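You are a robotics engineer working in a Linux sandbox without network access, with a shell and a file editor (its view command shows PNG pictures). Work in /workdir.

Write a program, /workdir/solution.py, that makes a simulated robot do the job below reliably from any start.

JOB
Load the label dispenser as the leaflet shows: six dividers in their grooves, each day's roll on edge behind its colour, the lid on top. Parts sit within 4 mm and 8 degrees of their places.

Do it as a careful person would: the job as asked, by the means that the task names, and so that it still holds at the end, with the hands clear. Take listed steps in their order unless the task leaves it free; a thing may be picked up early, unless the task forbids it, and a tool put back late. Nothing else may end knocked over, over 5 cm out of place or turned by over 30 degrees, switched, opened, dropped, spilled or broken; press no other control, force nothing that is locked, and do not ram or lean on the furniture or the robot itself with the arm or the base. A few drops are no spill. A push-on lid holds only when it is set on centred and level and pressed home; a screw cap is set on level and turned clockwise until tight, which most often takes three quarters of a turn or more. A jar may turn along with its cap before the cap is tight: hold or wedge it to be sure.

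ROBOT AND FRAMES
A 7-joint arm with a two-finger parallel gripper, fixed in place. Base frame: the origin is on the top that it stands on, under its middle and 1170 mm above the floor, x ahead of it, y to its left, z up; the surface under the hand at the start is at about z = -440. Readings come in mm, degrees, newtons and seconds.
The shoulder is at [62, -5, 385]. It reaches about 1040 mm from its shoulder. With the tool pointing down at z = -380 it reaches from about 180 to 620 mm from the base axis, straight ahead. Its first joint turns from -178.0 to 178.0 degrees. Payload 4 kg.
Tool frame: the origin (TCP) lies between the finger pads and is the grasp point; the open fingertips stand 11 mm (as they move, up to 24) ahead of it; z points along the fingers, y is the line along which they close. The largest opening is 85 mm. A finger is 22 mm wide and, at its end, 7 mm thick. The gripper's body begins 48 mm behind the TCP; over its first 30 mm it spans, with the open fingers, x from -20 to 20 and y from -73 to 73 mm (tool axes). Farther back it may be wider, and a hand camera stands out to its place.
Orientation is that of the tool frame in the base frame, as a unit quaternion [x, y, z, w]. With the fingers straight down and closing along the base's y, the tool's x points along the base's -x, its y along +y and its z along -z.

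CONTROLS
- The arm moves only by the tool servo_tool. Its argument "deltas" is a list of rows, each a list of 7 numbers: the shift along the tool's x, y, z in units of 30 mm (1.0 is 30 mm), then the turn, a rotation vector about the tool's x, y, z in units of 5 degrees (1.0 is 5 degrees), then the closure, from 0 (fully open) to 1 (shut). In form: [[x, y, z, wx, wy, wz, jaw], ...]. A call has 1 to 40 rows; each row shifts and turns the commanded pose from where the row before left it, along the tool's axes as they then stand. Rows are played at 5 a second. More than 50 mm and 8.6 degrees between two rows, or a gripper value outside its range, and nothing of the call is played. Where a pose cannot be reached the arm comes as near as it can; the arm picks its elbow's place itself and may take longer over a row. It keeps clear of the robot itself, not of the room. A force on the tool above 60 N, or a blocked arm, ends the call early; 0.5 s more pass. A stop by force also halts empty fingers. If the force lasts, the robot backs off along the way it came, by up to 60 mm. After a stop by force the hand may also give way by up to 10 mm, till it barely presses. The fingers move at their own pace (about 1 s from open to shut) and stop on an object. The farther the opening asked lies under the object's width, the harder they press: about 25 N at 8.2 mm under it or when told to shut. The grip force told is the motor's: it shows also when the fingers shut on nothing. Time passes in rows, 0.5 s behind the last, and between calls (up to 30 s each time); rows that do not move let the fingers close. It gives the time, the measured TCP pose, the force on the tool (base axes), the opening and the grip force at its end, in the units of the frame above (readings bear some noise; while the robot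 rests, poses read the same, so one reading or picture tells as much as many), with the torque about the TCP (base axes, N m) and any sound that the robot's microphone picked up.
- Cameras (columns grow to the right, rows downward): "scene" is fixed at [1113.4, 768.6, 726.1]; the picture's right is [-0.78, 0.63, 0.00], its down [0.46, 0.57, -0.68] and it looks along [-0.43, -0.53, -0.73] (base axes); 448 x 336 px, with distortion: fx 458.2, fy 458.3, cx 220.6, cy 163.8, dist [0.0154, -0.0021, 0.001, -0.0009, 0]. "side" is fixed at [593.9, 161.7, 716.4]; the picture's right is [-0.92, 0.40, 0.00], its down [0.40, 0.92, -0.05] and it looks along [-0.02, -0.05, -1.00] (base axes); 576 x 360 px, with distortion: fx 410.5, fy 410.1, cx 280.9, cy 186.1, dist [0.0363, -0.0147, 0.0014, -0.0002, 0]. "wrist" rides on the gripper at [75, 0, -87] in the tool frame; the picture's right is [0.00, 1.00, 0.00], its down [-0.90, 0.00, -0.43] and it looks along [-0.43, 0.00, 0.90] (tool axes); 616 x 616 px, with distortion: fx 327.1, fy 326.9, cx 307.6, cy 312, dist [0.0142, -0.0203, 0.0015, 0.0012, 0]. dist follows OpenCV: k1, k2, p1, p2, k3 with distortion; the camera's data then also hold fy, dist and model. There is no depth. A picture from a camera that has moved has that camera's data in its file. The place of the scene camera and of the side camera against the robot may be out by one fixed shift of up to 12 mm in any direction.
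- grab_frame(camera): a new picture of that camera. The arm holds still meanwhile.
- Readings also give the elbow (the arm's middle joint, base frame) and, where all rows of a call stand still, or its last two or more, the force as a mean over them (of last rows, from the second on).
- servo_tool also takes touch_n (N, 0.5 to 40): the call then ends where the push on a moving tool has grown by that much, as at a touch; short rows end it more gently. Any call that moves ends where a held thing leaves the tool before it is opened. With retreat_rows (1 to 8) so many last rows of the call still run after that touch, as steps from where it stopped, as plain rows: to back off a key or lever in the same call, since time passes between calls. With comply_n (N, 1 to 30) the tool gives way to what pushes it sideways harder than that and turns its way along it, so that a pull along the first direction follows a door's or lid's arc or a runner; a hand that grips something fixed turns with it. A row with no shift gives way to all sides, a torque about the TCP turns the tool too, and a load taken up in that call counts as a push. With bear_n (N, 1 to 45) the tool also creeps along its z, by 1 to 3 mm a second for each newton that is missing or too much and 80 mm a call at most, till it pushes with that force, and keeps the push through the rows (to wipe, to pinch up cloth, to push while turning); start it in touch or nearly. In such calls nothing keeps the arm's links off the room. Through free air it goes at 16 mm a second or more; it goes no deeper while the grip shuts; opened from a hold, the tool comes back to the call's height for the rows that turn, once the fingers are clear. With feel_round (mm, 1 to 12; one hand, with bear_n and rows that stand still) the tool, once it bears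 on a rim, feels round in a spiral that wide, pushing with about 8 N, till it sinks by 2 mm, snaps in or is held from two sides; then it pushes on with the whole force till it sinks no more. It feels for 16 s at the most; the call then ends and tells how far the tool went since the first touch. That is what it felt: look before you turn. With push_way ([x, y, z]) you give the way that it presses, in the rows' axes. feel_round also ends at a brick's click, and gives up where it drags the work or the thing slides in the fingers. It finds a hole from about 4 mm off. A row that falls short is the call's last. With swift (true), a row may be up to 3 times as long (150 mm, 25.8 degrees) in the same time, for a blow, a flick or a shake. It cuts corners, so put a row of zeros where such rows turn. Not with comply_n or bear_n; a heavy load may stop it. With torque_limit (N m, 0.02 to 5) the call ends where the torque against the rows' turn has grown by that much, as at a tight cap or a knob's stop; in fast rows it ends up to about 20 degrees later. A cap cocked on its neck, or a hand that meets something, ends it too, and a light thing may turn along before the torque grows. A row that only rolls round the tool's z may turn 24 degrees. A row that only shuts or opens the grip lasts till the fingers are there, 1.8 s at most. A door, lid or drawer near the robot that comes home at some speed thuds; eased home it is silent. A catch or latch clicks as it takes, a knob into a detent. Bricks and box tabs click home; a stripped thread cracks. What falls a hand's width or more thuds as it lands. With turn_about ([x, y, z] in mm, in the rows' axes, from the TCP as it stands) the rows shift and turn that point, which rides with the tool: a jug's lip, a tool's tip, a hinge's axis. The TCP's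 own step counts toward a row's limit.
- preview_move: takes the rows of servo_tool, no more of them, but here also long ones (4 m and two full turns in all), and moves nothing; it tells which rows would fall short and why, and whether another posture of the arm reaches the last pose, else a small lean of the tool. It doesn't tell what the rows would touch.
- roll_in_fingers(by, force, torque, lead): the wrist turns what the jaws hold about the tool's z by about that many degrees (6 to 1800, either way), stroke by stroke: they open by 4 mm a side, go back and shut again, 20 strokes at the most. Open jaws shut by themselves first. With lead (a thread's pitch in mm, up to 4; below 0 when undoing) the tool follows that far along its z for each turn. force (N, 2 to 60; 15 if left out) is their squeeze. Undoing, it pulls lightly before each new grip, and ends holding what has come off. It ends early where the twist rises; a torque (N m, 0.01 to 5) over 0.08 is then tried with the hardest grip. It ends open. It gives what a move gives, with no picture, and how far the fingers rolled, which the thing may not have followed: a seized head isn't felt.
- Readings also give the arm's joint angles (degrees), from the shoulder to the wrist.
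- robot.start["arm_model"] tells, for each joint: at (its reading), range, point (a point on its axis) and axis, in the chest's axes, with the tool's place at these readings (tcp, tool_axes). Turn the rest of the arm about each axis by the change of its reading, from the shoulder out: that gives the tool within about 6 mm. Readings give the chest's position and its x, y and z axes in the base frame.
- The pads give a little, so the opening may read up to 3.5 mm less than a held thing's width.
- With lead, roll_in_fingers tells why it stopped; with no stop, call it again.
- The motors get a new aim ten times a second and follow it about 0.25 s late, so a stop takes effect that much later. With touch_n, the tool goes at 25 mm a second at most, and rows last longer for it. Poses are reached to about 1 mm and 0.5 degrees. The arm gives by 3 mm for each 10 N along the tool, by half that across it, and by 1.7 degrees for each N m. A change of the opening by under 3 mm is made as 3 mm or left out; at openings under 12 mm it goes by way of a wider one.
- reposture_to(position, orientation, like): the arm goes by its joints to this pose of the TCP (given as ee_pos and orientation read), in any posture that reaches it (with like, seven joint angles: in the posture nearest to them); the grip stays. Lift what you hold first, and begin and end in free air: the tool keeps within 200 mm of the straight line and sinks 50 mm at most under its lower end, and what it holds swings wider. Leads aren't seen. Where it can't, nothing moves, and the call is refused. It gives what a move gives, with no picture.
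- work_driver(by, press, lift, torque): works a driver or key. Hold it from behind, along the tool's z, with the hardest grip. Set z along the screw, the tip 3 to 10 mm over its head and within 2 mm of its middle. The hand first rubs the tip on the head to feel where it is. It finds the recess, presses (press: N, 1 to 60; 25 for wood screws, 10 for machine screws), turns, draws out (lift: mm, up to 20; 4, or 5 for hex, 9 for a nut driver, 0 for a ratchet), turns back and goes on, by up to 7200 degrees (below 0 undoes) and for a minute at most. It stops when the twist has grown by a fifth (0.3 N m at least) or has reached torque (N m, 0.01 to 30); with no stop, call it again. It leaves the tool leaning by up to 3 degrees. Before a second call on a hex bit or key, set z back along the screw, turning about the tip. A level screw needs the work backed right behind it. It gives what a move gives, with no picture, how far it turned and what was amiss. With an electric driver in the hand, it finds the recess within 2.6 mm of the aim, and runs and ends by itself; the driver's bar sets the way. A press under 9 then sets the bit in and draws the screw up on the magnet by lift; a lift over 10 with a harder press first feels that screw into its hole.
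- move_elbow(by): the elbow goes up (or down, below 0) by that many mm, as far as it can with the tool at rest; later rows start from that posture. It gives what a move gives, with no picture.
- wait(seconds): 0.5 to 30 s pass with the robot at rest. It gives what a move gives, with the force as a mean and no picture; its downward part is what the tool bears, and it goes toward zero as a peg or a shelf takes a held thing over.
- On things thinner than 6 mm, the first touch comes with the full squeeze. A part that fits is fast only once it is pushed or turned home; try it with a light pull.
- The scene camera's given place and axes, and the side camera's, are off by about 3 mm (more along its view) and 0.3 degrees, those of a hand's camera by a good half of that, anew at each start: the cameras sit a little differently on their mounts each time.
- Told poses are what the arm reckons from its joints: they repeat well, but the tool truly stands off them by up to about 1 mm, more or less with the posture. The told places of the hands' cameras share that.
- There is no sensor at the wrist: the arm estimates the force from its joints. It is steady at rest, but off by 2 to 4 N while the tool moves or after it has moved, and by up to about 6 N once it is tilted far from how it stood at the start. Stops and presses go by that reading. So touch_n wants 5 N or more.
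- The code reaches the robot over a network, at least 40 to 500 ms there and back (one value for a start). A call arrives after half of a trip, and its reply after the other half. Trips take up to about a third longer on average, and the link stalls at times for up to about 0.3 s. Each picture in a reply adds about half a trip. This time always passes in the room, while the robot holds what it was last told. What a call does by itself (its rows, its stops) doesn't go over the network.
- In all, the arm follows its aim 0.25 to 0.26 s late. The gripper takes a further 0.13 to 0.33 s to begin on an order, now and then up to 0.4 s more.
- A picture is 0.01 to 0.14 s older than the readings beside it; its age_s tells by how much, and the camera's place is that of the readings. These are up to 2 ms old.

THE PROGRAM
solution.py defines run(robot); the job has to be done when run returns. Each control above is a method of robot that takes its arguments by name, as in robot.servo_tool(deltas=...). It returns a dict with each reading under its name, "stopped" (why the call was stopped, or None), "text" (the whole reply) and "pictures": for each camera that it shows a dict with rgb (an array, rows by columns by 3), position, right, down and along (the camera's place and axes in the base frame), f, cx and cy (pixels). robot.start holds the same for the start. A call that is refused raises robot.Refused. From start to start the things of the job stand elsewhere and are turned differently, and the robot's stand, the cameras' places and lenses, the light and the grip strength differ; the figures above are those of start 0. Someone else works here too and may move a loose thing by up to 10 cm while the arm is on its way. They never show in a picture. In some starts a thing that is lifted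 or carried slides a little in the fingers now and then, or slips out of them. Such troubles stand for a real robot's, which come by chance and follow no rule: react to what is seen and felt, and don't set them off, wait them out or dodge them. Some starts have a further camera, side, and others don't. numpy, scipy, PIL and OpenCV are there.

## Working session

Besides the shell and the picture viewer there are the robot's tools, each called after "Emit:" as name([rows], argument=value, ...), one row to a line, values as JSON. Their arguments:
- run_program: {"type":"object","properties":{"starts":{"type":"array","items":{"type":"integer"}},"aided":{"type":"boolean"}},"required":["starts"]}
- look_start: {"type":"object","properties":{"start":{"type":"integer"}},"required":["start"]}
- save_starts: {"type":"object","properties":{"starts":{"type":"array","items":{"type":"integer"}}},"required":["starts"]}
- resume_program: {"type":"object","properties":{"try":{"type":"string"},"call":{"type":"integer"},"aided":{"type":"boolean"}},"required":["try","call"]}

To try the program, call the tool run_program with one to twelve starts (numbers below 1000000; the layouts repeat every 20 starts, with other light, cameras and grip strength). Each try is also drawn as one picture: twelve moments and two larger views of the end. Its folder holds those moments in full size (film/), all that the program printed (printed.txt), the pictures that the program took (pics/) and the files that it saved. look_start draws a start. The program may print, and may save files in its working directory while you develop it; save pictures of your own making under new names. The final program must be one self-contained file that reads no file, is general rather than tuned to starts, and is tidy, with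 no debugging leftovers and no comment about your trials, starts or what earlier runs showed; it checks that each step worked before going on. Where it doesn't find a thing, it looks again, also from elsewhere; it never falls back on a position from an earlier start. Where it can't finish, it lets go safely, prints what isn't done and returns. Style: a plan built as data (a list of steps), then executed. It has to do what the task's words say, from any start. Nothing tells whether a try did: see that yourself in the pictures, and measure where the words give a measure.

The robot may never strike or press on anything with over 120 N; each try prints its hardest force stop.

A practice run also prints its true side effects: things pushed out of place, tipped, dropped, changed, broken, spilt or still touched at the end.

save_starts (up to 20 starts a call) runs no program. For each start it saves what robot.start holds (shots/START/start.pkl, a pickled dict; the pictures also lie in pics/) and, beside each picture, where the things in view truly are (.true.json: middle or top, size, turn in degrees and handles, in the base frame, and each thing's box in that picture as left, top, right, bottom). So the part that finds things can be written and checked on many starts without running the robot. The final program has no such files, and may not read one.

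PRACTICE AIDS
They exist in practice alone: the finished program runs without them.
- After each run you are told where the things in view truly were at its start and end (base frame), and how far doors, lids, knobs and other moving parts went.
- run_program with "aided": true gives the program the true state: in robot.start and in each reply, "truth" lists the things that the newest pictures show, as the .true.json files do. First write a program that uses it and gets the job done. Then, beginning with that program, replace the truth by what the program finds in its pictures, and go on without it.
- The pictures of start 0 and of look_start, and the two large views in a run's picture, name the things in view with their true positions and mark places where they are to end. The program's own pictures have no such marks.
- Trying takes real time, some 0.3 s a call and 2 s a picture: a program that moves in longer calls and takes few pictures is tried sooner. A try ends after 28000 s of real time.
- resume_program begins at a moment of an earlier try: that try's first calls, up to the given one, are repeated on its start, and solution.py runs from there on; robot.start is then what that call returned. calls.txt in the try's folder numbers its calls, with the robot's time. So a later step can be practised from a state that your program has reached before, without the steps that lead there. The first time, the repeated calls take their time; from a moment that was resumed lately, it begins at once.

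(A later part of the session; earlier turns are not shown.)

```bash
cd /workdir && sed -n 1050,1560p solution.py
```

```text
        self.state, amiss = reply, reply["stopped"] or ("out of reach" if "out of reach" in reply["text"] else None)
        if bumped:
            self.bumps.append(wrist_of(self.pose))
            amiss = "it leant on something"
        self.aim = self.pose if amiss else goal
        return amiss

    def play(self, poses, **options):
        """Runs through the poses. Returns why the arm stopped early, or None."""
        for first in range(0, len(poses) - 1, 40):
            part = poses[first:first + 41]
            stopped = self.heed(self.robot.servo_tool(deltas=rows_through(part, self.opening), **options), part[-1])
            if stopped:
                return stopped
        return None

    def move(self, *goals, stride=36.0):
        """Moves through free air."""
        poses = self.route(self.aim, goals, stride)
        stopped = self.play(poses + poses[-1:])
        if stopped:
            raise Trouble(f"the arm stopped: {stopped}")
        miss = inverse(self.aim) @ self.pose
        share = 0.25 if np.linalg.norm(miss[:3, 3]) < 3 else 1.0
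        self.aim = self.aim @ pose_of(share * miss[:3, 3], share * turn_of(miss))

    def swing(self, goal):
        """Turns and leans the tool in free air. A wide turn goes by the joints, so that the elbow stays up."""
        swivel, _, roll = np.abs(self.state["joint angles"][2:5])
        tilt, turn = np.linalg.norm(lean_of(goal) - lean_of(self.aim)), apart(self.aim, goal)[1]
        if tilt > 8 or turn > 35 or swivel > 20 or roll > 90:
            with contextlib.suppress(self.robot.Refused):
                reply = self.robot.reposture_to(position=goal[:3, 3].tolist(),
                                                orientation=Rotation.from_matrix(goal[:3, :3]).as_quat().tolist(),
                                                like=self.postures(goal[None])[0].tolist())
                if stopped := self.heed(reply, goal):
                    raise Trouble(f"the arm stopped: {stopped}")

    def feel(self, goal, force, stride=4.0):
        """Moves slowly until it is there or touches. Returns how far short it ended."""
        stopped = self.play(self.route(self.aim, [goal], stride, False), touch_n=force)
        if stopped and "as much as was asked" not in stopped:
            raise Trouble(f"the arm stopped: {stopped}")
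        return float(np.linalg.norm(self.pose[:3, 3] - goal[:3, 3]))

    def grip(self, opening):
        self.opening = float(opening)
        self.play([self.aim] * 3)


# ---------------------------------------------------------------------------- what stands where

CLEAR_HEIGHT, SURE = 160.0, 1.0
SAG = 2.5  # The room left under the tool for each degree that it leans by the joints.


@dataclass(eq=False)
class Thing:
    name: str
    shape: Shape
    pose: np.ndarray = field(default_factory=pose_of)
    contents: list = field(default_factory=list)
    colour: np.ndarray = None
    astray: bool = False
    misses: list = field(default_factory=list)

    @property
    def position(self):
        return self.pose[:3, 3]

    def expectation(self, pose):
        """What speaks for its being at a pose: that it was put down there, unless the fingers have found nothing."""
        if self.misses:
            return -0.05 * sum(apart(pose, missed)[0] < 8 for missed, _ in self.misses)
        return (apart(pose, self.pose)[0] < 8) * (0.15 + 0.03 * (pose[:3, 2] @ self.pose[:3, 2] > 0))

    def whole(self):
        """Its shape together with what stands in it."""
        return joined([(thing.shape, inverse(self.pose) @ thing.pose) for thing in (self, *self.contents)])

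    def move_to(self, pose):
        """Sets it down level at another pose, with all that stands in it."""
        pose = pose_of(pose[:3, 3], bearing(pose[:3, 0]) * Z)
        for thing in self.contents:
            thing.pose = pose @ inverse(self.pose) @ thing.pose
        self.pose = pose


class Bench:
    """Finds the things on the table and keeps track of them."""

    def __init__(self, arm):
        self.arm, self.table, self.floor, self.known, self.overviews = arm, None, None, [], []
        self.start_view, self.scene = View(arm.robot.start["pictures"]["wrist"], arm.mount), arm.view("scene")
        self.dispenser, self.lid = Thing("dispenser", DISPENSER), Thing("lid", LID)
        self.rack = Thing("rack", RACK, contents=[Thing("divider", DIVIDER, slot) for slot in RACK_SLOTS])
        self.tray = Thing("tray", TRAY, contents=[Thing("roll", ROLL, slot) for slot in TRAY_SLOTS])
        self.dividers, self.rolls = [], []

    def bodies(self, *but):
        return bodies_of(thing for thing in self.known if thing not in but)

    def holder_of(self, part):
        return next((thing for thing in self.known if part in thing.contents), None)

    def above(self, pose, height=CLEAR_HEIGHT):
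        return self.arm.reachable(shifted(pose, (self.table + height - pose[2, 3]) * Z))

    def travel(self, goal, least=None):
        """Goes up, across and down. A long way is gone with the tool upright and already turned."""
        arm, twist = self.arm, self.arm.twist(goal)
        tops = [apply(thing.pose, thing.shape.points)[:, 2].max() - self.table for thing in self.known]
        least = least or CLEAR_HEIGHT + max([END_TOP, *tops]) - END_TOP
        height = max(arm.aim[2, 3] - self.table, goal[2, 3] - self.table, least)
        distance, angle = apart(self.above(arm.aim, height), self.above(goal, height))
        if distance < 160 and angle < 15:
            return arm.move(self.above(arm.aim, height), self.above(goal, height), goal)
        up, over = (self.above(pose, max(height, least + SAG * (lean_angle(pose) - 15))) for pose in (arm.aim, goal))
        arm.move(up)
        arm.swing(arm.upright(up[:3, 3], twist))
        arm.move(arm.upright(over[:3, 3], twist))
        arm.swing(over)
        arm.move(over, goal)

    def look_at(self, points, eye):
        """A picture from about the given place, with the hand turned so that it shows the points."""
        arm = self.arm
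        arm.opening = FULL_OPENING

        def cost(pose):
            unseen = 1 - self.start_view.moved_to(pose, arm.opening).sees(points).mean()
            twist = abs(arm.twist(pose))
            return 150 * unseen + lean_angle(pose) + twist / 15 + 99 * (twist > 135)

        headings = bearing(eye - arm.shoulder) + np.arange(0, 360, 15)
        pose = min((arm.reachable(tool_pose(eye, h) @ pose_of(-arm.mount[:3, 3])) for h in headings), key=cost)
        hand = hand_shape(arm.opening, arm.opening).points
        while self.floor and self.floor.headroom(apply(pose, hand), self.floor.terrain(5)) < 30:
            pose = arm.reachable(shifted(pose, 15 * Z))
        self.travel(pose)
        return arm.view()

    def look_down(self, spot, height, half):
        """A picture of the table round a spot, from a camera that high above it."""
        spot = np.array([spot[0], spot[1], self.table])
        eye = spot + height * Z + 0.15 * height * unit((spot - self.arm.shoulder) * (1, 1, 0))
        return self.look_at(ground_grid(spot, half, half / 4).reshape(-1, 3), eye)

    def views_round(self, spot, height):
        """The overviews at hand, then new ones from above a spot and from all round it."""
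        yield from list(self.overviews)
        outwards = bearing(spot - self.arm.shoulder)
        for offset in (0 * X, 280 * level(outwards + 90), 280 * level(outwards - 90), 180 * level(outwards)):
            yield self.look_down(spot + offset, height, 300)

    def best_match(self, thing, view, spot, half, depth=0.4):
        """Where round a spot the thing fits a view best. It may stand about depth off the table's height."""
        shape, others = thing.whole(), self.bodies(thing, *thing.contents)
        yaws = bearing(thing.pose[:3, 0]) + np.arange(-90, 90, 4)
        guesses = EdgeMaps(view, (spot[0], spot[1], self.table), half).candidates(shape, np.eye(4), yaws, 6)
        free = [guess for guess in guesses if all(
            np.linalg.norm((guess[:3, 3] - other.position)[:2]) > 70
            for other in self.known if other is not thing and other.shape in (DISPENSER, RACK, TRAY))]
        fits = [fit(shape, guess, [view], (4, 4, depth, 0.1, 0.1, 2), others) for guess in free]
        return max(fits, key=lambda found: found.evidence, default=Fit(thing.pose))

    def find(self, thing, spot):
        """Looks for a thing until a close picture bears it out. Returns that picture."""
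        for overview in self.views_round(spot, 500):
            guess = self.best_match(thing, overview, spot, 480)
            if guess.merit < 0.8 * FOUND:
                continue
            view = self.look_down(guess.pose[:3, 3], 330, 120)
            found = self.best_match(thing, view, guess.pose[:3, 3], 200)
            if found.merit > FOUND:
                thing.move_to(found.pose)
                self.known += [new for new in (thing, *thing.contents) if new not in self.known]
                return view
        raise Trouble(f"the {thing.name} is not to be seen")

    def track(self, thing, *views):
        """Where a thing shows: where it was, unless it fits clearly better somewhere else."""
        stayed, moved = (
            fit(thing.whole(), pose, views, (3, 3, 0.4, 0.1, 0.1, 1.5), self.bodies(thing, *thing.contents))
            for pose in (thing.pose, self.best_match(thing, views[0], thing.position, 240).pose))
        return moved if moved.merit > stayed.merit + 0.03 and moved.evidence > stayed.evidence else stayed

    def measure_dispenser(self, *views):
        """Measures its place anew. A rim's two edges may be taken for each other, but the rim's top is bright."""
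        dispenser, others = self.dispenser, self.bodies(self.dispenser)

        def measured(aside):
            spread = (1, 0.4 if aside else 1, 0.3, 0.05, 0.05, 0.5)
            found = fit(DISPENSER, dispenser.pose @ pose_of(aside * Y), views, spread, others)
            tops, bodies = apply(found.pose, RIM_TOPS), [*others, (found.pose, DISPENSER.solids)]
            shown = np.vstack([view.sample(view.project(tops)[0])[view.sees(tops, bodies)] for view in views])
            brightness = shown.sum() / (255 * shown.size + 1)
            return found.merit + 0.3 * brightness ** 3 - 0.013 * abs(aside), found

        _, found = max(map(measured, (0, -3.2, 3.2)), key=lambda pair: pair[0])
        if found.merit > 0.8 * FOUND:
            dispenser.move_to(found.pose)

    # The survey

    def find_dispenser(self):
        """Finds the table's height and the dispenser. The hand stays high until both are sure."""
        scene, start = self.scene, self.start_view.tool[2, 3]
        heights = np.arange(start - 800, start - 120, 10)
        self.table = table_height(scene, [self.start_view], heights)
        spot = sight_point(scene, self.table)
        views = [self.start_view]
        for view in self.views_round(spot, max(520, start - self.table + 90)):
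            views.append(view)
            self.table = table_height(scene, views, heights)
            guess = self.best_match(self.dispenser, view, spot, 480, 12)
            if guess.merit < FOUND:
                continue
            self.table = guess.pose[2, 3]
            second = self.look_down(guess.pose[:3, 3], 430, 300)
            guess = self.best_match(self.dispenser, second, guess.pose[:3, 3], 200, 10)
            if guess.merit > FOUND:
                self.table, self.dispenser.pose = guess.pose[2, 3], guess.pose
                self.known, self.overviews = [self.dispenser], [second, view]
                return
        raise Trouble("the dispenser is not to be seen")

    def read_strip(self):
        """Tells the dispenser's front from its back by the colour strip, and measures the table's height."""
        dispenser, views = self.dispenser, self.overviews[:1]
        if dispenser.pose[:3, 1] @ (dispenser.position - self.arm.shoulder) > 0:
            dispenser.pose = dispenser.pose @ pose_of(turn=180 * Z)
        for _ in range(2):
            patches = [strip_patch(bay) for bay in range(7)]
            view = self.look_at(apply(dispenser.pose, DISPENSER.points[::8]), apply(dispenser.pose, (0, -175, 290)))
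            found = self.best_match(dispenser, view, dispenser.position, 240, 3)
            views = [*views, view] if apart(found.pose, dispenser.pose)[0] < 12 else [view]
            found = fit(DISPENSER, found.pose, views, (2, 2, 4, 0.05, 0.05, 0.7))
            if found.merit > FOUND:
                dispenser.pose, self.table = found.pose, found.pose[2, 3]
                colours = [ink(view, apply(dispenser.pose, patch), []) for patch in patches]
                if all(colour is not None for colour in colours) and likeness_to_week(colours) > 0.5:
                    return
            dispenser.pose = dispenser.pose @ pose_of(turn=180 * Z)
        raise Trouble("the colour strip is not to be read")

    def find_dividers(self):
        self.rack.move_to(self.dispenser.pose)
        self.find(self.rack, self.dispenser.position)
        self.dividers = sorted(self.rack.contents, key=lambda divider: apart(divider.pose, self.dispenser.pose)[0])

    def find_rolls(self):
        self.tray.move_to(self.dispenser.pose)
        view, rolls = self.find(self.tray, self.dispenser.position), self.tray.contents
        colours = [roll_colour(view, roll.pose, self.bodies(roll)) for roll in rolls]
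        if any(colour is None for colour in colours):
            raise Trouble("a roll is hidden")
        order = np.argsort(days_of(colours))
        if likeness_to_week([colours[k] for k in order]) < 0.8:
            raise Trouble("the rolls do not have the colours of the days")
        self.rolls = [rolls[k] for k in order]
        for k, day in zip(order, DAYS):
            rolls[k].name, rolls[k].colour = f"{day} roll", colours[k]

    def find_lid(self):
        self.lid.pose = self.dispenser.pose
        self.find(self.lid, self.dispenser.position)

    # Parts that have gone astray

    def forget(self, part):
        holder = self.holder_of(part)
        if holder:
            holder.contents.remove(part)
        self.known, part.astray = [thing for thing in self.known if thing is not part], True

    def beyond_sector(self, points):
        """By how many degrees points lie to the left of the sector that the job takes up, where the arm has room."""
        holders = np.vstack([apply(holder.pose, holder.shape.points[::12]) for holder in (self.rack, self.tray)])
        middle = bearing(self.dispenser.position - self.arm.shoulder)
        angles, sector = (wrap(bearing(where - self.arm.shoulder) - middle) for where in (points, holders))
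        return angles - np.clip(angles, sector.min(), sector.max())

    def look_round(self, spot):
        outwards, patch = bearing(spot - self.arm.shoulder), ground_grid(spot, 80, 20).reshape(-1, 3)
        eyes = [spot + 400 * Z + 60 * level(outwards)]
        eyes += [spot + 290 * Z + 140 * level(outwards + turn) for turn in (90, 0, -90)]
        eyes = [turned(pose_of(eye), -self.beyond_sector(eye) * Z, self.arm.shoulder)[:3, 3] for eye in eyes]
        return [self.look_at(patch, eye) for eye in eyes]

    def follow_holders(self, views):
        """Follows the things that a fall or the fingers have pushed."""
        for thing in (self.dispenser, self.rack, self.tray):
            found = self.track(thing, *views)
            if found.merit > FOUND and found.count > 300:
                thing.move_to(found.pose)
                if thing is self.dispenser:
                    self.measure_dispenser(*views)

    def doubtful(self, views):
        """The parts that do not show where they were: a fall may have knocked them away, or may hide them."""
        parts = [thing for thing in self.known if thing.shape in SKETCHES and thing not in self.dispenser.contents]
        fits = [fit(part.shape, part.pose, views, (1.5, 1.5, 1, 0, 1, 1), self.bodies(part)) for part in parts]
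        return [part for part, found in zip(parts, fits) if found.count > 100 and found.merit < 0.8 * FOUND]

    def owner_of(self, part, pose, views):
        """Which missing part shows at a pose: dividers are all alike, rolls differ in colour."""
        colours = [roll_colour(view, pose, self.bodies()) for view in views] if part.shape is ROLL else []
        colours = [colour for colour in colours if colour is not None]
        if not colours:
            return part
        missing = [roll for roll in self.rolls if roll not in self.known]
        return min(missing, key=lambda roll: np.median([unlikeness(roll.colour, colour) for colour in colours]))

    def places_to_look(self, part, overviews):
        """Where a part was last, then wherever something like it shows from high up."""
        tried = [part.position * (1, 1, 0) + self.table * Z]
        yield tried[0]
        for _, pose in sightings(part.shape, overviews(), self.known, self.floor, self.dispenser.position, wide=True):
            spot = pose[:3, 3] * (1, 1, 0) + self.table * Z
            if len(tried) < 4 and cdist([spot], tried).min() > 60:
                tried.append(spot)
                yield spot

    def tidied(self, shape, pose):
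        """The same pose with x along the dispenser's and a roll's z upmost; exactly flat if it lies on the table."""
        if pose[:3, 0] @ self.dispenser.pose[:3, 0] < 0:
            pose = pose @ pose_of(turn=180 * Z)
        if shape is ROLL:
            pose = pose @ pose_of(turn=-bearing(pose[2, 2:0:-1]) * X)
        tilt = np.degrees(np.cross(pose[:3, 0], np.sign(pose[2, 0]) * Z))
        gap = pose[2, 3] - self.table - shape.points[:, 0].max()
        flat = np.linalg.norm(tilt) < 4 and abs(gap) < 2.5
        return shifted(turned(pose, tilt, pose[:3, 3]), -gap * Z) if flat else pose

    def sighted(self, part, views, spot, ignored=()):
        """Yields (credit, pose, views) for where a part may be. Other missing parts that show there are noted."""
        things = [thing for thing in self.known if thing not in ignored]
        for credit, pose in sightings(part.shape, views, things, self.floor, spot, [part.pose]):
            if nearness(SKETCHES[part.shape].body, pose, things, self.table)[1].min() > -5:
                owner, pose = self.owner_of(part, pose, views), self.tidied(part.shape, pose)
                if owner is part:
                    yield credit + part.expectation(pose), pose, views
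                elif credit > SURE:
                    owner.pose = pose
                    things.append(owner)
                    self.known.append(owner)

    def locate(self, part, remap):
        """Finds a part that may lie anywhere and anyhow. remap: whether to map the table anew, too."""
        self.forget(part)
        self.table, self.overviews, options = self.dispenser.position[2], [], []

        def sure():
            return any(credit > SURE for credit, _, _ in options)

        overviews = functools.cache(lambda: list(self.views_round(self.dispenser.position, 520)))
        if remap:
            self.follow_holders(overviews())
            self.floor = FloorPlan(overviews(), self.scene, self.known, self.dispenser.position)
        for spot in self.places_to_look(part, overviews):
            views = self.look_round(spot)
            self.follow_holders(views)
            options += self.sighted(part, views, spot)
            if not sure() and (doubtful := self.doubtful(views)):
                options += self.sighted(part, views, spot, doubtful)
            if sure():
                break
        if not options:
            raise Trouble(f"the {part.name} is not to be seen")
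        _, part.pose, views = max(options, key=lambda option: option[0])
        self.known.append(part)
        for other in self.doubtful(views):
            if other is not part:
                self.forget(other)
        if remap:
            self.floor = FloorPlan(overviews() + views, self.scene, self.known, self.dispenser.position)


# ---------------------------------------------------------------------------- grips

MOST_LEAN, TRANSFER_COST = 62.0, 60.0


@dataclass
class Grip:
    """The tool's pose in a part's frame as it takes the part, and as it then holds it.

    give: by how many degrees the tool may be askew as it takes the part.
    shifts: whether it moves the part so much as it shuts that the part has to stand free.
    """
    take: np.ndarray
    hold: np.ndarray
    width: float
    opening: float
    cost: float
    give: float = 0.0
    shifts: bool = False


def pinch(tips, heading, lean, width):
    return tool_pose(tips, heading, lean) @ pose_of(-fingertip(width) * Z)


def divider_grips():
    """By its faces. To reach far, the hand goes off the middle and leans a little out of the divider's plane."""
    for heading, lean, aside, height, tilt in itertools.product(
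            (-90, 90), range(-30, 31, 3), (-18, -9, 0, 9, 18), (3, 11), (-20, -14, *range(-8, 9, 2), 14, 20)):
        tips = np.array([0, aside, height])
        hold = pinch(tips, heading, lean * X, 3)
        cost = abs(lean) + 1.5 * abs(aside) + 2 * height + 6 * abs(tilt)
        yield Grip(turned(hold, tilt * Y, tips), hold, 3, max(20, 1.6 * abs(tilt)), cost, shifts=abs(tilt) > 8)


def roll_grips():
    """Across its round side, so that the fingers fit between the dividers."""
    for heading, lean, spin in itertools.product((0, 180), range(-24, 25, 2), range(-20, 21, 5)):
        hold = pose_of(turn=lean * X) @ pinch(-9 * Z, heading, 0 * X, 55)
        yield Grip(pose_of(turn=spin * X) @ hold, hold, 55, 72, abs(lean) + 2 * abs(spin))


def lid_grips():
    """By the sides of its handle, or else by the handle's ends."""
    for heading, lean in itertools.product((0, 90, 180, 270), range(-24, 25, 3)):
        width = 60 if heading % 180 else 14
        hold = pinch((18 + abs(lean) / 6) * Z, heading, lean * level(heading + 90), width)
        yield Grip(hold, hold, width, width + 17, abs(lean) + width / 2)


def other_divider_grips():
    """By its faces from any side, or across two edges with the fingers' leading corners just past it.

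    Fingertips that stand square on it and barely pass it hold poorly.
    """
    for heading, lean, y, z in itertools.product((-90, 90), range(0, 360, 15), (-26, -13, 0, 13, 26), (-19, 0, 19)):
        hold = pinch((0, y, z), heading, lean * X, 3)
        depth = -apply(inverse(hold), DIVIDER.points[::4])[:, 2].min() + fingertip(3)
        yield Grip(hold, hold, 3, 13, abs(depth - 28) / 2, 10)
    for (closing, along, width), side, angle, place, (past, cost) in itertools.product(
            [(Y, Z, DIVIDER_WIDTH), (Z, Y, DIVIDER_HEIGHT)], (-1, 1), range(0, 360, 15), (-15, 0, 15),
            [(1.4, 12), (6, 4), (11, 0)]):
        cosine, sine = level(angle)[:2].round(6)
        ahead, normal = cosine * X + sine * along, np.copysign(X, cosine)
        axes = np.column_stack([np.cross(side * closing, ahead), side * closing, ahead])
        corner = 11 * np.sign(axes[:, 0] @ normal) * axes[:, 0]
        hold = pose_of(place * along + past * normal - corner - fingertip(width) * ahead, axes)
        loose = past < 2 and sine == 0
        yield Grip(hold, hold, width, width + 10, 8 + cost + 70 * loose + abs(place) / 5, past - 1)


def other_roll_grips():
    """Across its round side from any angle, or by its faces."""
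    for heading, lean, past, spin in itertools.product((0, 180), range(-90, 91, 15), (0, 4, 9), range(0, 360, 15)):
        hold = pose_of(turn=lean * Y) @ pinch(-past * Z, heading, 0 * X, 55)
        yield Grip(pose_of(turn=spin * X) @ hold, hold, 55, 66, 2 * (9 - past), 10)
    for heading, lean, past, spin in itertools.product((-90, 90), (-25, 0, 25), (-8, 4), range(0, 360, 15)):
        hold = pose_of(turn=lean * X) @ pinch(-past * Z, heading, 0 * X, ROLL_WIDTH)
        yield Grip(pose_of(turn=spin * X) @ hold, hold, ROLL_WIDTH, 36, 10 - past, 8)


@dataclass
class Kind:
    """How one kind of part is handled.

    rests: how it may be put down on the table, upright first, each with how far it may drop into that.
    entry: how deep it sinks into its place. slack: how far short of that it counts as seated.
    hitches: how it may hang above its place. play: how far it may stand off its place or a hitch.
    grace: by how much a hitch has to fit the pictures better than its place to be believed.
    release: by how much the fingers open to let go. in_hand_spread: how it may shift in them.
    """
    grips: list
    other_grips: list
    rests: list
    entry: float
    slack: float
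    hitches: list
    play: tuple
    grace: float
    release: float
    in_hand_spread: tuple = None


LYING = [(np.eye(4), 0), (FLAT, 10), (inverse(FLAT), 10)]
RAISED = [pose_of(9 * Z), pose_of(18 * Z)]
ONE_CORNER_ON_RIM = [pose_of((0, -4.6 * side, 8), 13 * side * X) for side in (-1, 1)]
KINDS = {
    DIVIDER: Kind(list(divider_grips()), list(other_divider_grips()),
                  LYING + [(pose_of(turn=turn * X), 0) for turn in (90, 180, 270)], RIM - FLOOR, 4,
                  RAISED + ONE_CORNER_ON_RIM, (0.8, 1, 1.2, 1.2, 1.5, 0.6), 0.0, 12),
    ROLL: Kind(list(roll_grips()), list(other_roll_grips()), LYING, END_TOP - FLOOR, 12,
               RAISED, (1.2, 2, 2, 0, 1.5, 1), 0.08, 6, (1.5, 0.5, 3, 0, 1.5, 1)),
    LID: Kind(list(lid_grips()), [], LYING[:1], LID_SKIRT, 4,
              RAISED, (1.2, 2, 2, 2, 1.5, 1), 0.08, 20, (1.5, 1, 3, 1, 1.5, 0.7)),
}


def backed_off(part, grip):
    """The tool's pose from which it goes straight at a part."""
    points = apply(inverse(grip.take), part.shape.points)
    nearest = points[np.abs(points[:, :2]).max(1) < 40, 2].min()
    return part.pose @ grip.take @ pose_of((nearest - fingertip(grip.width) - 24) * Z)


def cheapest(options, count=None):
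    """The first few (cost, ...) options that are possible at all, in the order of their cost."""
    possible = (option for option in options if option[0] < np.inf)
    return sorted(itertools.islice(possible, count), key=lambda option: option[0])


@dataclass(eq=False)
class Stations:
```

```bash
cd /workdir && sed -n 1560,2084p solution.py
```

```text
class Stations:
    """Poses, all the same way up, in which a part may be put down to be gripped anew.

    drop: how far it may drop into them. onward: for each, the cost of loading the part from there.
    """
    poses: np.ndarray
    costs: np.ndarray
    drop: float = 0.0
    raised: bool = False
    upright: bool = False

    def __post_init__(self):
        self.onward = np.full(len(self.poses), np.inf)


class Planner:
    """Chooses grips that the arm can reach and, for a part that has gone astray, that the hand has room for."""

    def __init__(self, arm, bench, part, goal):
        self.arm, self.bench, self.part, self.goal, self.kind = arm, bench, part, goal, KINDS[part.shape]
        self.others = [thing for thing in bench.known if thing is not part]
        self.inner = min(off_axis(apply(thing.pose, thing.shape.points)).min() for thing in self.others)

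    @functools.lru_cache
    def terrains(self, with_others):
        """What surely stands on the table, and what may."""
        return self.bench.floor.terrain(1.6, self.others if with_others else []), self.bench.floor.terrain(5)

    def strain(self, tools, grip, wary=True):
        """The costs of many poses of the tool, by their lean, their twist and what may stand under the hand.

        If wary, it keeps a margin from the things known and from the end of the arm's reach.
        """
        lean, twist, wrists = lean_angle(tools), np.abs(self.arm.twist(tools)), wrist_of(tools)
        beyond = np.abs(self.bench.beyond_sector(wrists))
        possible = (lean < MOST_LEAN) & (self.arm.spare(tools) > (9 if wary else 5))
        possible &= (beyond < 8) & (off_axis(wrists) > self.inner - 130)
        for bump in self.arm.bumps:
            possible &= np.linalg.norm(wrists - bump, axis=1) > 70
        costs = np.where(possible, lean / 3 + np.maximum(0, twist - 120) / 4 + 5 * beyond, np.inf)
        if possible.any():
            points = apply_each(tools[possible], hand_corners(grip.opening, grip.width))
            sure, feared = self.bench.floor.headroom(points, np.array(self.terrains(wary)))
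            unwound = np.abs(self.arm.postures(tools[possible])[:, 4]) < 125
            costs[possible] += np.where(unwound & (sure > 0), np.maximum(0, -feared) / 3, np.inf)
        return costs

    def gap(self, tool, opening, closing_to):
        """How near the hand comes to the table and to the other things."""
        return nearness(hand_shape(opening, closing_to), tool, self.others, self.bench.table)[1].min()

    def exact_strain(self, tool, grip):
        """The cost of one pose of the tool, with the things round it taken as they are shaped."""
        cost = self.strain(tool[None], grip, False)[0]
        for opening in (grip.width, grip.opening):
            gap = self.gap(tool, opening, grip.width) if cost < np.inf else 0
            cost += 2 * max(0, 4 - gap) + 25 * max(0, -0.5 - gap) if gap > -2 else np.inf
        return cost

    def missed(self, tool):
        """The cost of trying again what has not worked before."""
        return 25 * sum(np.hypot(*apart(tool, earlier)) < 25 for _, earlier in self.part.misses)

    def risk(self, grip, pose):
        """The cost of gripping the part at a pose."""
        tool, hand = pose @ grip.take, hand_shape(grip.opening, grip.opening)
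        cost = self.exact_strain(tool, grip) + self.missed(tool)
        part = replace(self.part, pose=pose)
        fits = cost < np.inf and nearness(hand, tool, [part], -np.inf)[1].min() > -0.5
        return cost if fits and self.arm.spare(backed_off(part, grip)) > 0 else np.inf

    def loading_grip(self):
        """A grip with which the part can go straight to its place, or None."""
        pose, grips = self.part.pose, [grip for grip in self.kind.grips if self.part.astray or not grip.shifts]
        tools = np.array([[pose @ grip.take, self.goal @ grip.hold] for grip in grips])
        spare, twist = self.arm.spare(tools), np.abs(self.arm.twist(tools)).max(1)
        costs = [grip.cost for grip in grips] + 12 * np.maximum(0, 10 - spare).sum(1)
        costs += twist / 10 + np.maximum(0, twist - 120)
        options = cheapest(zip(np.where(spare.min(1) > 0, costs, np.inf), grips))
        if self.part.astray:
            options = cheapest(((cost + 2 * self.risk(grip, pose), grip) for cost, grip in options), 60)
        return options[0][1] if options else None

    def resting_poses(self):
        """Yields each way of putting the part down on the plane z = 0, and how far it may drop into that."""
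        for turn, drop in self.kind.rests:
            yield shifted(turn, -apply(turn, self.part.shape.points)[:, 2].min() * Z), drop

    def table_stations(self):
        """Yields the stations on bare spots of the table."""
        floor = self.bench.floor
        room = floor.room(self.others)
        spots = floor.grid[::3, ::3][room[::3, ::3] > 18]
        spots = spots[(self.bench.beyond_sector(spots) == 0) & (off_axis(spots) > self.inner - 20)
                      & (np.linalg.norm(spots - self.arm.shoulder, axis=1) < FARTHEST + WRIST_LENGTH + 20)]
        places = [pose_of(spot, yaw * Z) for spot in spots[::len(spots) // 120 + 1] for yaw in range(0, 360, 15)]
        for rest, drop in self.resting_poses():
            poses = np.reshape(places, (-1, 4, 4)) @ rest
            margin = room[floor.cells(apply_each(poses, self.part.shape.points[::6]))].min(1)
            yield Stations(poses[margin > 8], np.maximum(0, 30 - margin[margin > 8]), drop, upright=rest[2, 2] > 0.9)

    def raised_stations(self):
        """Yields the stations of a divider across the tops of two standing ones. Up there the hand can lean farther."""
        rows = [[thing.pose for thing in holder.contents if thing.shape is DIVIDER]
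                for holder in (self.bench.rack, self.bench.dispenser)]
        tops = [shifted(one, (other[:3, 3] - one[:3, 3]) / 2 + DIVIDER_HEIGHT / 2 * Z)
                for row in rows for one, other in itertools.combinations(row, 2) if apart(one, other)[0] < 40]
        for rest, drop in self.resting_poses() if tops and self.part.shape is DIVIDER else ():
            foot = apply(rest, DIVIDER.points)
            foot = foot[foot[:, 2] < 0.5]
            yaws = [yaw for yaw in range(0, 360, 30)
                    if min((foot @ level(-yaw)).max(), (foot @ level(180 - yaw)).max()) > 20.5]
            poses = np.array([top @ pose_of(turn=yaw * Z) @ rest for top in tops for yaw in yaws])
            yield Stations(poses, np.full(len(poses), 10.0 if drop else 20.0), raised=True, upright=rest[2, 2] > 0.9)

    def station_costs(self, groups, grip):
        """Yields for a grip: stations, which of them suit it, their costs, and whether it can take the part there."""
        for stations in groups:
            tools, low = stations.poses @ grip.hold, 0
            if len(tools) == 0 or lean_angle(tools[0]) > MOST_LEAN:
                continue
            if stations.raised:
                costs = self.strain(tools, grip, False) + np.where(self.arm.spare(tools) > 9, 0, np.inf)
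                for k in np.flatnonzero(costs < np.inf):
                    costs[k] = self.exact_strain(tools[k], grip)
            else:
                low = self.bench.table - 0.5 - apply(tools[0], hand_corners(grip.width, grip.width))[:, 2].min()
                costs = self.strain(tools, grip) if low < stations.drop else np.inf
            suited = np.flatnonzero(costs < np.inf)
            if len(suited):
                yield stations, suited, (costs + stations.costs)[suited], low <= 0

    def links(self):
        """For each of the other grips, the best stations to go to: (cost of all the rest of the way, station).

        Works backwards: the way on from a station is a loading grip, or a transfer and the way on from there.
        """
        groups = [*self.table_stations(), *self.raised_stations()]
        for grip, stations in itertools.product(self.kind.grips[::7], groups):
            if stations.upright and self.arm.spare(self.goal @ grip.hold) > 9:
                costs = grip.cost / 3 + self.strain(stations.poses @ grip.take, grip)
                stations.onward = np.minimum(stations.onward, costs)
        links = [(grip, list(self.station_costs(groups, grip))) for grip in self.kind.other_grips]
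        for grip, ends in 3 * links:
            best = min(((stations.onward[suited] + costs).min() for stations, suited, costs, _ in ends), default=np.inf)
            for stations, suited, costs, _ in (end for end in ends if end[3]):
                stations.onward[suited] = np.minimum(stations.onward[suited], TRANSFER_COST + grip.cost + costs + best)
        return [(grip, cheapest((stations.onward[suited[k]] + costs[k], stations.poses[suited[k]])
                                for stations, suited, costs, _ in ends
                                for k in np.argsort(stations.onward[suited] + costs)[:40:10]))
                for grip, ends in links]

    def ways_from(self, pose):
        """(cost, grip, station) for each way of bringing the part from a pose to a better one, the cheapest first."""
        options = []
        for grip, ways in self.links:
            take = pose @ grip.take
            if ways and lean_angle(take) < MOST_LEAN:
                take = self.arm.reachable(take, fingertip(grip.width)) if grip.give > 1 else take
                taken = replace(grip, take=inverse(pose) @ take)
                askew = apart(taken.take, grip.take)[1]
                cost = grip.cost + 2 * askew + self.risk(taken, pose) if askew <= grip.give + 0.1 else np.inf
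                options += [(cost + more, taken, station) for more, station in ways[:3]]
        return cheapest(options)

    def transfer(self):
        """For a part that cannot be loaded as it lies: a grip and a station to bring it to, or None."""
        ways = self.ways_from(self.part.pose)
        return ways[0][1:] if ways else None

    def can_slide(self, shift):
        """Whether nothing stands in the way of the part."""
        shape, floor = self.part.shape, self.bench.floor
        shares = np.linspace(0, 1, 2 + int(np.linalg.norm(shift) / 3))
        poses = [shifted(self.part.pose, share * shift + 2 * Z) for share in shares]
        return floor.depth[floor.cells(apply(poses[-1], shape.points))].max() == 0 and all(
            nearness(shape, pose, self.others, -np.inf)[1].min() > -1 for pose in poses[2:])

    def drag(self):
        """For a part that cannot be gripped as it lies: where shut fingers press on it, and how far they drag it."""
        part, presses, options = self.part, [], []
        points = apply(part.pose, part.shape.points * (1, 0.75, 0.75))
        points = points[~hidden(points + Z, part.position + 900 * Z, [(part.pose, part.shape.solids)])]
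        for point, heading in itertools.product(points[::len(points) // 12 + 1], range(0, 360, 45)):
            tool = self.arm.reachable(pinch(point + 2 * Z, heading, 0 * X, 0), fingertip(0))
            on_part = inverse(part.pose) @ tool
            press = Grip(on_part, on_part, 0, 0, (point[2] - points[:, 2].min()) / 2)
            presses.append((press.cost + self.exact_strain(tool, press) + self.missed(tool), press))
        for shift in (length * level(way) for length in (18, 40, 80, 150) for way in range(0, 360, 20)):
            pose = shifted(part.pose, shift)
            onward = cheapest(((cost + self.exact_strain(pose @ press.take, press), press)
                               for cost, press in cheapest(presses)), 3)
            if onward and self.can_slide(shift):
                merely_nearer = 600 + np.linalg.norm(pose[:3, 3] - self.arm.shoulder)
                then = min([merely_nearer] + [way[0] for way in self.ways_from(pose)])
                options.append((onward[0][0] + then + np.linalg.norm(shift) / 4, onward[0][1], shift))
        if not options:
            raise Trouble(f"the hand cannot get at the {part.name}")
        return cheapest(options)[0][1:]


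# ---------------------------------------------------------------------------- handling

NUDGES = sorted(itertools.product((0, 0.9, -0.9, 1.8, -1.8), (0, 1.1, -1.1, 2.2, -2.2, 3.3, -3.3)),
                key=lambda nudge: np.hypot(2.6 * nudge[0], nudge[1]))[:23]
TOUCH, CARRY_HEIGHT, MOST_REGRIPS = 7.0, 96.0, 7


def sits(pose, goal):
    distance, angle = apart(pose, goal)
    return distance < 4 and angle < 8


class Loader:
    """Takes parts and sets them into the dispenser."""

    def __init__(self, arm, bench):
        self.arm, self.bench = arm, bench
        self.part, self.grip, self.held, self.origin = None, None, None, None

    def follow(self, thing, view):
        """Makes sure that a thing stands where it stood. If it has been moved, learns where to and starts anew."""
        found = self.bench.track(thing, view)
        distance, angle = apart(thing.pose, found.pose)
        if found.merit < FOUND:
            self.bench.overviews = []
            if self.part is not None:
                self.put_back()
            self.bench.find(thing, self.bench.dispenser.position)
            raise Trouble(f"the {thing.name} had to be looked for")
        thing.move_to(found.pose)
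        if distance > 12 or angle > 6:
            raise Trouble(f"the {thing.name} has been moved")

    def approach(self, part, grip):
        """Goes to a part, and makes sure from afar and from near that it stands where it stood."""
        arm, bench, holder = self.arm, self.bench, self.bench.holder_of(part) or part
        aside = part.pose[:3, 0] * np.sign(part.pose[:3, 0] @ (bench.dispenser.position - part.position))
        arm.opening = grip.opening
        bench.travel(bench.above(shifted(part.pose @ grip.take, 50 * aside)))
        views = [arm.view()]
        self.follow(holder, views[0])
        arm.move(arm.reachable(shifted(backed_off(part, grip), 25 * aside)))
        views.append(arm.view())
        self.follow(holder, views[1])
        found = fit(part.shape, part.pose, views, (1.5, 1.5, 0.4, 0.3, 0.3, 1.5), bench.bodies(part))
        if found.merit < 0.8 * FOUND:
            part.astray = True
            raise Trouble(f"the {part.name} is not where it was")
        part.pose = found.pose
        arm.move(backed_off(part, grip))

    def take(self, planner, grip):
        arm, bench, part = self.arm, self.bench, planner.part
        if part.astray:
            part.misses.append((part.pose, part.pose @ grip.take))
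            arm.opening = grip.opening
            bench.travel(backed_off(part, grip))
        else:
            self.approach(part, grip)
        start, tool, part.astray = arm.aim, part.pose @ grip.take, True
        short = arm.feel(tool, 8)
        if grip.width > 55 and planner.gap(tool, grip.width, grip.width) < 1.5:
            advance = fingertip(grip.width) - fingertip(grip.opening)
            arm.feel(tool @ pose_of((advance + 3) * Z), 6, 2)
            arm.move(arm.aim @ pose_of((1 - advance) * Z))
        if short > 4:
            arm.move(start, stride=12)
            raise Trouble(f"the fingers met something above the {part.name}")
        arm.grip(max(0, grip.width - 10))
        if not max(1, grip.width - 4) < arm.width < grip.width + 2:
            arm.grip(grip.opening)
            arm.move(start, stride=12)
            raise Trouble(f"the fingers missed the {part.name}")
        arm.opening, holder = 0, bench.holder_of(part)
        if holder:
            holder.contents.remove(part)
        self.part, self.grip, self.held, self.origin, part.misses = part, grip, inverse(grip.hold), arm.aim, []
        arm.move(shifted(arm.aim, 22 * Z), stride=8)

    def still_held(self):
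        return self.part is not None and self.arm.width > max(1, self.grip.width - 5)

    def look_in_hand(self):
        """A picture in which the held part is measured anew, since it may have slid."""
        part, view = self.part, self.arm.view()
        if not self.still_held():
            raise Trouble(f"the {part.name} has slipped out of the fingers")
        taken = inverse(self.grip.hold)
        if part.shape is DIVIDER:
            measured = divider_in_hand(view, taken)
        else:
            spread = KINDS[part.shape].in_hand_spread
            fits = [fit(part.shape, view.tool @ taken @ pose_of(-drop * Z), [view], spread) for drop in (0, 6)]
            found = max(fits, key=lambda found: found.merit)
            measured = inverse(view.tool) @ found.pose if found.merit > 0.8 * FOUND else self.held
        distance, angle = apart(self.held, measured)
        if distance > 2.3 or angle > 2:
            self.held = measured
        part.pose = view.tool @ self.held
        return view

    def carry_height(self, *poses):
        """How high the tool has to be, turned as in these poses, for the held part to pass over everything."""
        points = apply(self.held, self.part.shape.points)
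        return CARRY_HEIGHT + max(pose[2, 3] - apply(pose, points)[:, 2].min() for pose in poses)

    def carry(self, goal):
        self.bench.travel(goal, self.carry_height(self.arm.aim, goal, tool_pose(0 * X, 0)))

    def sighting_pose(self, pose):
        """A pose above the given one from which the held part hides little of the dispenser."""
        if self.part.shape is not LID:
            return self.bench.above(pose, self.carry_height(pose))
        across = self.bench.dispenser.pose[:3, 1]
        return self.bench.above(shifted(pose, (150 if abs(pose[:3, 1] @ across) > 0.7 else 100) * across), 240)

    def set_in(self, place):
        """Lowers the held part into its place by touch, and lets go once it is all the way down."""
        arm, bench, part, kind = self.arm, self.bench, self.part, KINDS[self.part.shape]
        dispenser = bench.dispenser

        def tool_at(x, y, z):
            return dispenser.pose @ pose_of((x, y, z)) @ place @ inverse(self.held)

        self.carry(self.sighting_pose(tool_at(0, 0, 0)))
        view = self.look_in_hand()
        known = dispenser.pose
        self.follow(dispenser, view)
        if part.shape is not LID:
            bench.measure_dispenser(view)
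        elif apart(known, dispenser.pose)[0] < 4:
            dispenser.move_to(known)
        self.carry(bench.above(tool_at(0, 0, 0), self.carry_height(tool_at(0, 0, 0))))
        for x, y in NUDGES:
            arm.move(tool_at(x, y, kind.entry + 20))
            view = self.look_in_hand()
            if part.shape is not LID:
                self.follow(dispenser, view)
                bench.measure_dispenser(view)
            arm.move(tool_at(x, y, kind.entry + 12))
            short = arm.feel(tool_at(x, y, -2), TOUCH) - 2
            if short < kind.slack:
                part.pose = dispenser.pose @ place
                dispenser.contents.append(part)
                return self.let_go(min(self.grip.width + kind.release, FULL_OPENING), 42)
            arm.move(shifted(arm.aim, 10 * Z), stride=8)
        self.put_back()
        raise Trouble(f"the {part.name} does not go in")

    def let_go(self, opening, retreat):
        self.arm.grip(opening)
        self.part = None
        self.arm.move(self.arm.aim @ pose_of(-retreat * Z), stride=12)

    def set_down(self, tool):
        """Lowers the held part by touch to where the tool is at about this pose, and lets go."""
        self.arm.move(shifted(tool, 14 * Z), stride=12)
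        self.arm.feel(shifted(tool, -4 * Z), 5, 2)
        self.part.pose = self.arm.pose @ self.held
        self.let_go(self.grip.opening, 55)

    def put_back(self):
        """Returns the held part to where it was taken."""
        tool = self.origin @ inverse(self.grip.hold) @ inverse(self.held)
        self.carry(shifted(tool, 45 * Z))
        self.set_down(tool)

    def drag(self, part, press, shift):
        """Drags a part along under the shut fingertips."""
        arm, tool = self.arm, part.pose @ press.take
        part.misses.append((part.pose, tool))
        arm.opening = 0
        self.bench.travel(shifted(tool, 25 * Z))
        short = arm.feel(shifted(tool, -8 * Z), 5, 3)
        if short < 16:
            arm.play(arm.route(arm.aim, [shifted(arm.aim, shift)], 4, False), bear_n=5)
            arm.aim, part.pose = arm.pose, shifted(part.pose, shift)
        arm.move(shifted(arm.aim, 25 * Z), stride=12)

    def rearrange(self, planner):
        """Brings a part that lies badly into a better pose."""
        arm, part, way = self.arm, planner.part, planner.transfer()
        if way is None:
            return self.drag(part, *planner.drag())
        grip, station = way
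        self.take(planner, grip)
        self.carry(shifted(station @ grip.hold, 40 * Z))
        view = arm.view()
        found = fit(part.shape, view.tool @ self.held, [view], SKETCHES[part.shape].spread)
        if found.merit > FOUND and grip.width > 3:
            self.held = inverse(view.tool) @ found.pose
        self.set_down(station @ inverse(self.held))

    def check(self, part, place):
        """Looks from two sides whether a part that has been let go sits in its place."""
        arm, bench, kind, views = self.arm, self.bench, KINDS[part.shape], []
        above = bench.above(arm.aim, 240 if part.shape is LID else CLEAR_HEIGHT)
        for aside in (45, -45):
            bench.travel(arm.reachable(shifted(above, aside * bench.dispenser.pose[:3, 0])))
            views.append(arm.view())
            if part.shape is not LID:
                self.follow(bench.dispenser, views[-1])
                bench.measure_dispenser(views[-1])
        goal = bench.dispenser.pose @ place
        guesses = [goal] + [goal @ hitch for hitch in kind.hitches]
        fits = [fit(part.shape, guess, views, kind.play, bench.bodies(part)) for guess in guesses]
        seated = max((found.merit for found in fits if sits(found.pose, goal)), default=0)
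        hanging = max((found.merit for found in fits if not sits(found.pose, goal)), default=0)
        if seated < max(0.8 * FOUND, hanging - kind.grace):
            raise Trouble(f"the {part.name} does not sit in its place")

    def load(self, part, place):
        """Brings a part into its place from wherever it is."""
        bench, remap = self.bench, True
        if self.part is not None and self.arm.spare(bench.dispenser.pose @ place @ inverse(self.held)) < 0:
            self.put_back()
        for _ in range(MOST_REGRIPS):
            if self.part is not None:
                self.set_in(place)
                return self.check(part, place)
            if part.astray:
                bench.locate(part, remap)
                if sits(part.pose, bench.dispenser.pose @ place):
                    return bench.dispenser.contents.append(part)
            planner = Planner(self.arm, bench, part, bench.dispenser.pose @ place)
            grip = planner.loading_grip()
            if grip:
                self.take(planner, grip)
            elif part.astray:
                self.rearrange(planner)
                remap = False
            else:
                part.astray = True
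        raise Trouble(f"the {part.name} is not to be gripped as it has to be")

    def load_divider(self, k):
        self.load(self.bench.dividers[k], pose_of((PITCH * (k - 2.5), 0, FLOOR + DIVIDER_HEIGHT / 2)))

    def load_roll(self, k):
        self.load(self.bench.rolls[k], pose_of((PITCH * (k - 3), 0, FLOOR + ROLL_RADIUS)))

    def load_lid(self):
        self.load(self.bench.lid, pose_of((END_TOP - LID_SKIRT) * Z))

    def recover(self):
        """After trouble: notes a part that has slipped, puts back one that is not held for loading, and rises."""
        cramped = "out of reach" in self.arm.state["text"]
        if self.part is not None and not self.still_held():
            self.part.pose, self.part = self.arm.pose @ self.held, None
        elif self.part is not None and not any(self.grip is grip for grip in KINDS[self.part.shape].grips):
            self.put_back()
        self.stand_clear()
        if cramped:
            self.arm.swing(self.arm.upright(self.arm.aim[:3, 3] + 50 * Z, 0))

    def stand_clear(self):
        if self.bench.table is not None and self.arm.aim[2, 3] < self.bench.table + CLEAR_HEIGHT:
            self.arm.move(self.bench.above(self.arm.aim), stride=16)

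    def withdraw(self):
        """Gives up: returns what is held, or else lowers it where it is, and takes the hand clear."""
        def lower():
            self.arm.feel(self.bench.above(self.arm.aim, 20), TOUCH)
            self.let_go(self.grip.opening, 55)

        for way in (self.put_back, lower):
            with contextlib.suppress(Trouble, self.arm.robot.Refused):
                if self.still_held():
                    way()
        with contextlib.suppress(Trouble, self.arm.robot.Refused):
            self.stand_clear()


# ---------------------------------------------------------------------------- the plan

ATTEMPTS = 10


@dataclass
class Step:
    title: str
    action: callable
    arguments: tuple = ()


def make_plan(bench, loader):
    return [
        Step("find the dispenser", bench.find_dispenser),
        Step("read the colour strip", bench.read_strip),
        Step("find the rolls", bench.find_rolls),
        Step("find the lid", bench.find_lid),
        Step("find the dividers", bench.find_dividers),
        *(Step(f"stand divider {k + 1} in its groove", loader.load_divider, (k,)) for k in range(6)),
        *(Step(f"stand the {day} roll in its bay", loader.load_roll, (k,)) for k, day in enumerate(DAYS)),
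        Step("put the lid on", loader.load_lid),
        Step("take the hand clear", loader.stand_clear),
    ]


def execute(step, loader, robot):
    """Tries a step until it has worked. Returns whether it has."""
    for attempt in range(ATTEMPTS):
        try:
            if attempt:
                loader.recover()
            step.action(*step.arguments)
            return True
        except (Trouble, ValueError, robot.Refused) as trouble:
            print(f"Trying to {step.title}: {trouble}")
    return False


def run(robot):
    arm = Arm(robot)
    bench = Bench(arm)
    loader = Loader(arm, bench)
    plan = make_plan(bench, loader)
    for number, step in enumerate(plan):
        if not execute(step, loader, robot):
            loader.withdraw()
            print("Not done: " + "; ".join(left.title for left in plan[number:]) + ".")
            return
    print("The dispenser is loaded and its lid is on.")
```

```bash
cd /workdir && cp solution.py old/final_2.py && cp -r src old/src_final_2 && python - <<'P'
import ast,re,collections
s=open('solution.py').read(); t=ast.parse(s)
words=collections.Counter(re.findall(r'[A-Za-z_]\w*',s))
names=set()
for n in ast.walk(t):
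    if isinstance(n,(ast.FunctionDef,ast.ClassDef)): names.add(n.name)
    if isinstance(n,ast.Name) and isinstance(n.ctx,ast.Store): names.add(n.id)
    if isinstance(n,ast.Attribute) and isinstance(n.ctx,ast.Store): names.add(n.attr)
    if isinstance(n,ast.alias): names.add((n.asname or n.name).split('.')[0])
print([n for n in names if words[n]<2])
for f in ast.walk(t):
    if isinstance(f,ast.FunctionDef):
        st={n.id for n in ast.walk(f) if isinstance(n,ast.Name) and isinstance(n.ctx,ast.Store)}|{a.arg for a in f.args.args}
        ld={n.id for n in ast.walk(f) if isinstance(n,ast.Name) and isinstance(n.ctx,ast.Load)}
        u=st-ld-{'_','self'}
        if u: print(f.name,u)
print(max(map(len,s.splitlines())), 'open(' in s, 'truth' in s)
P
```

```text
['__post_init__']
120 False False
```

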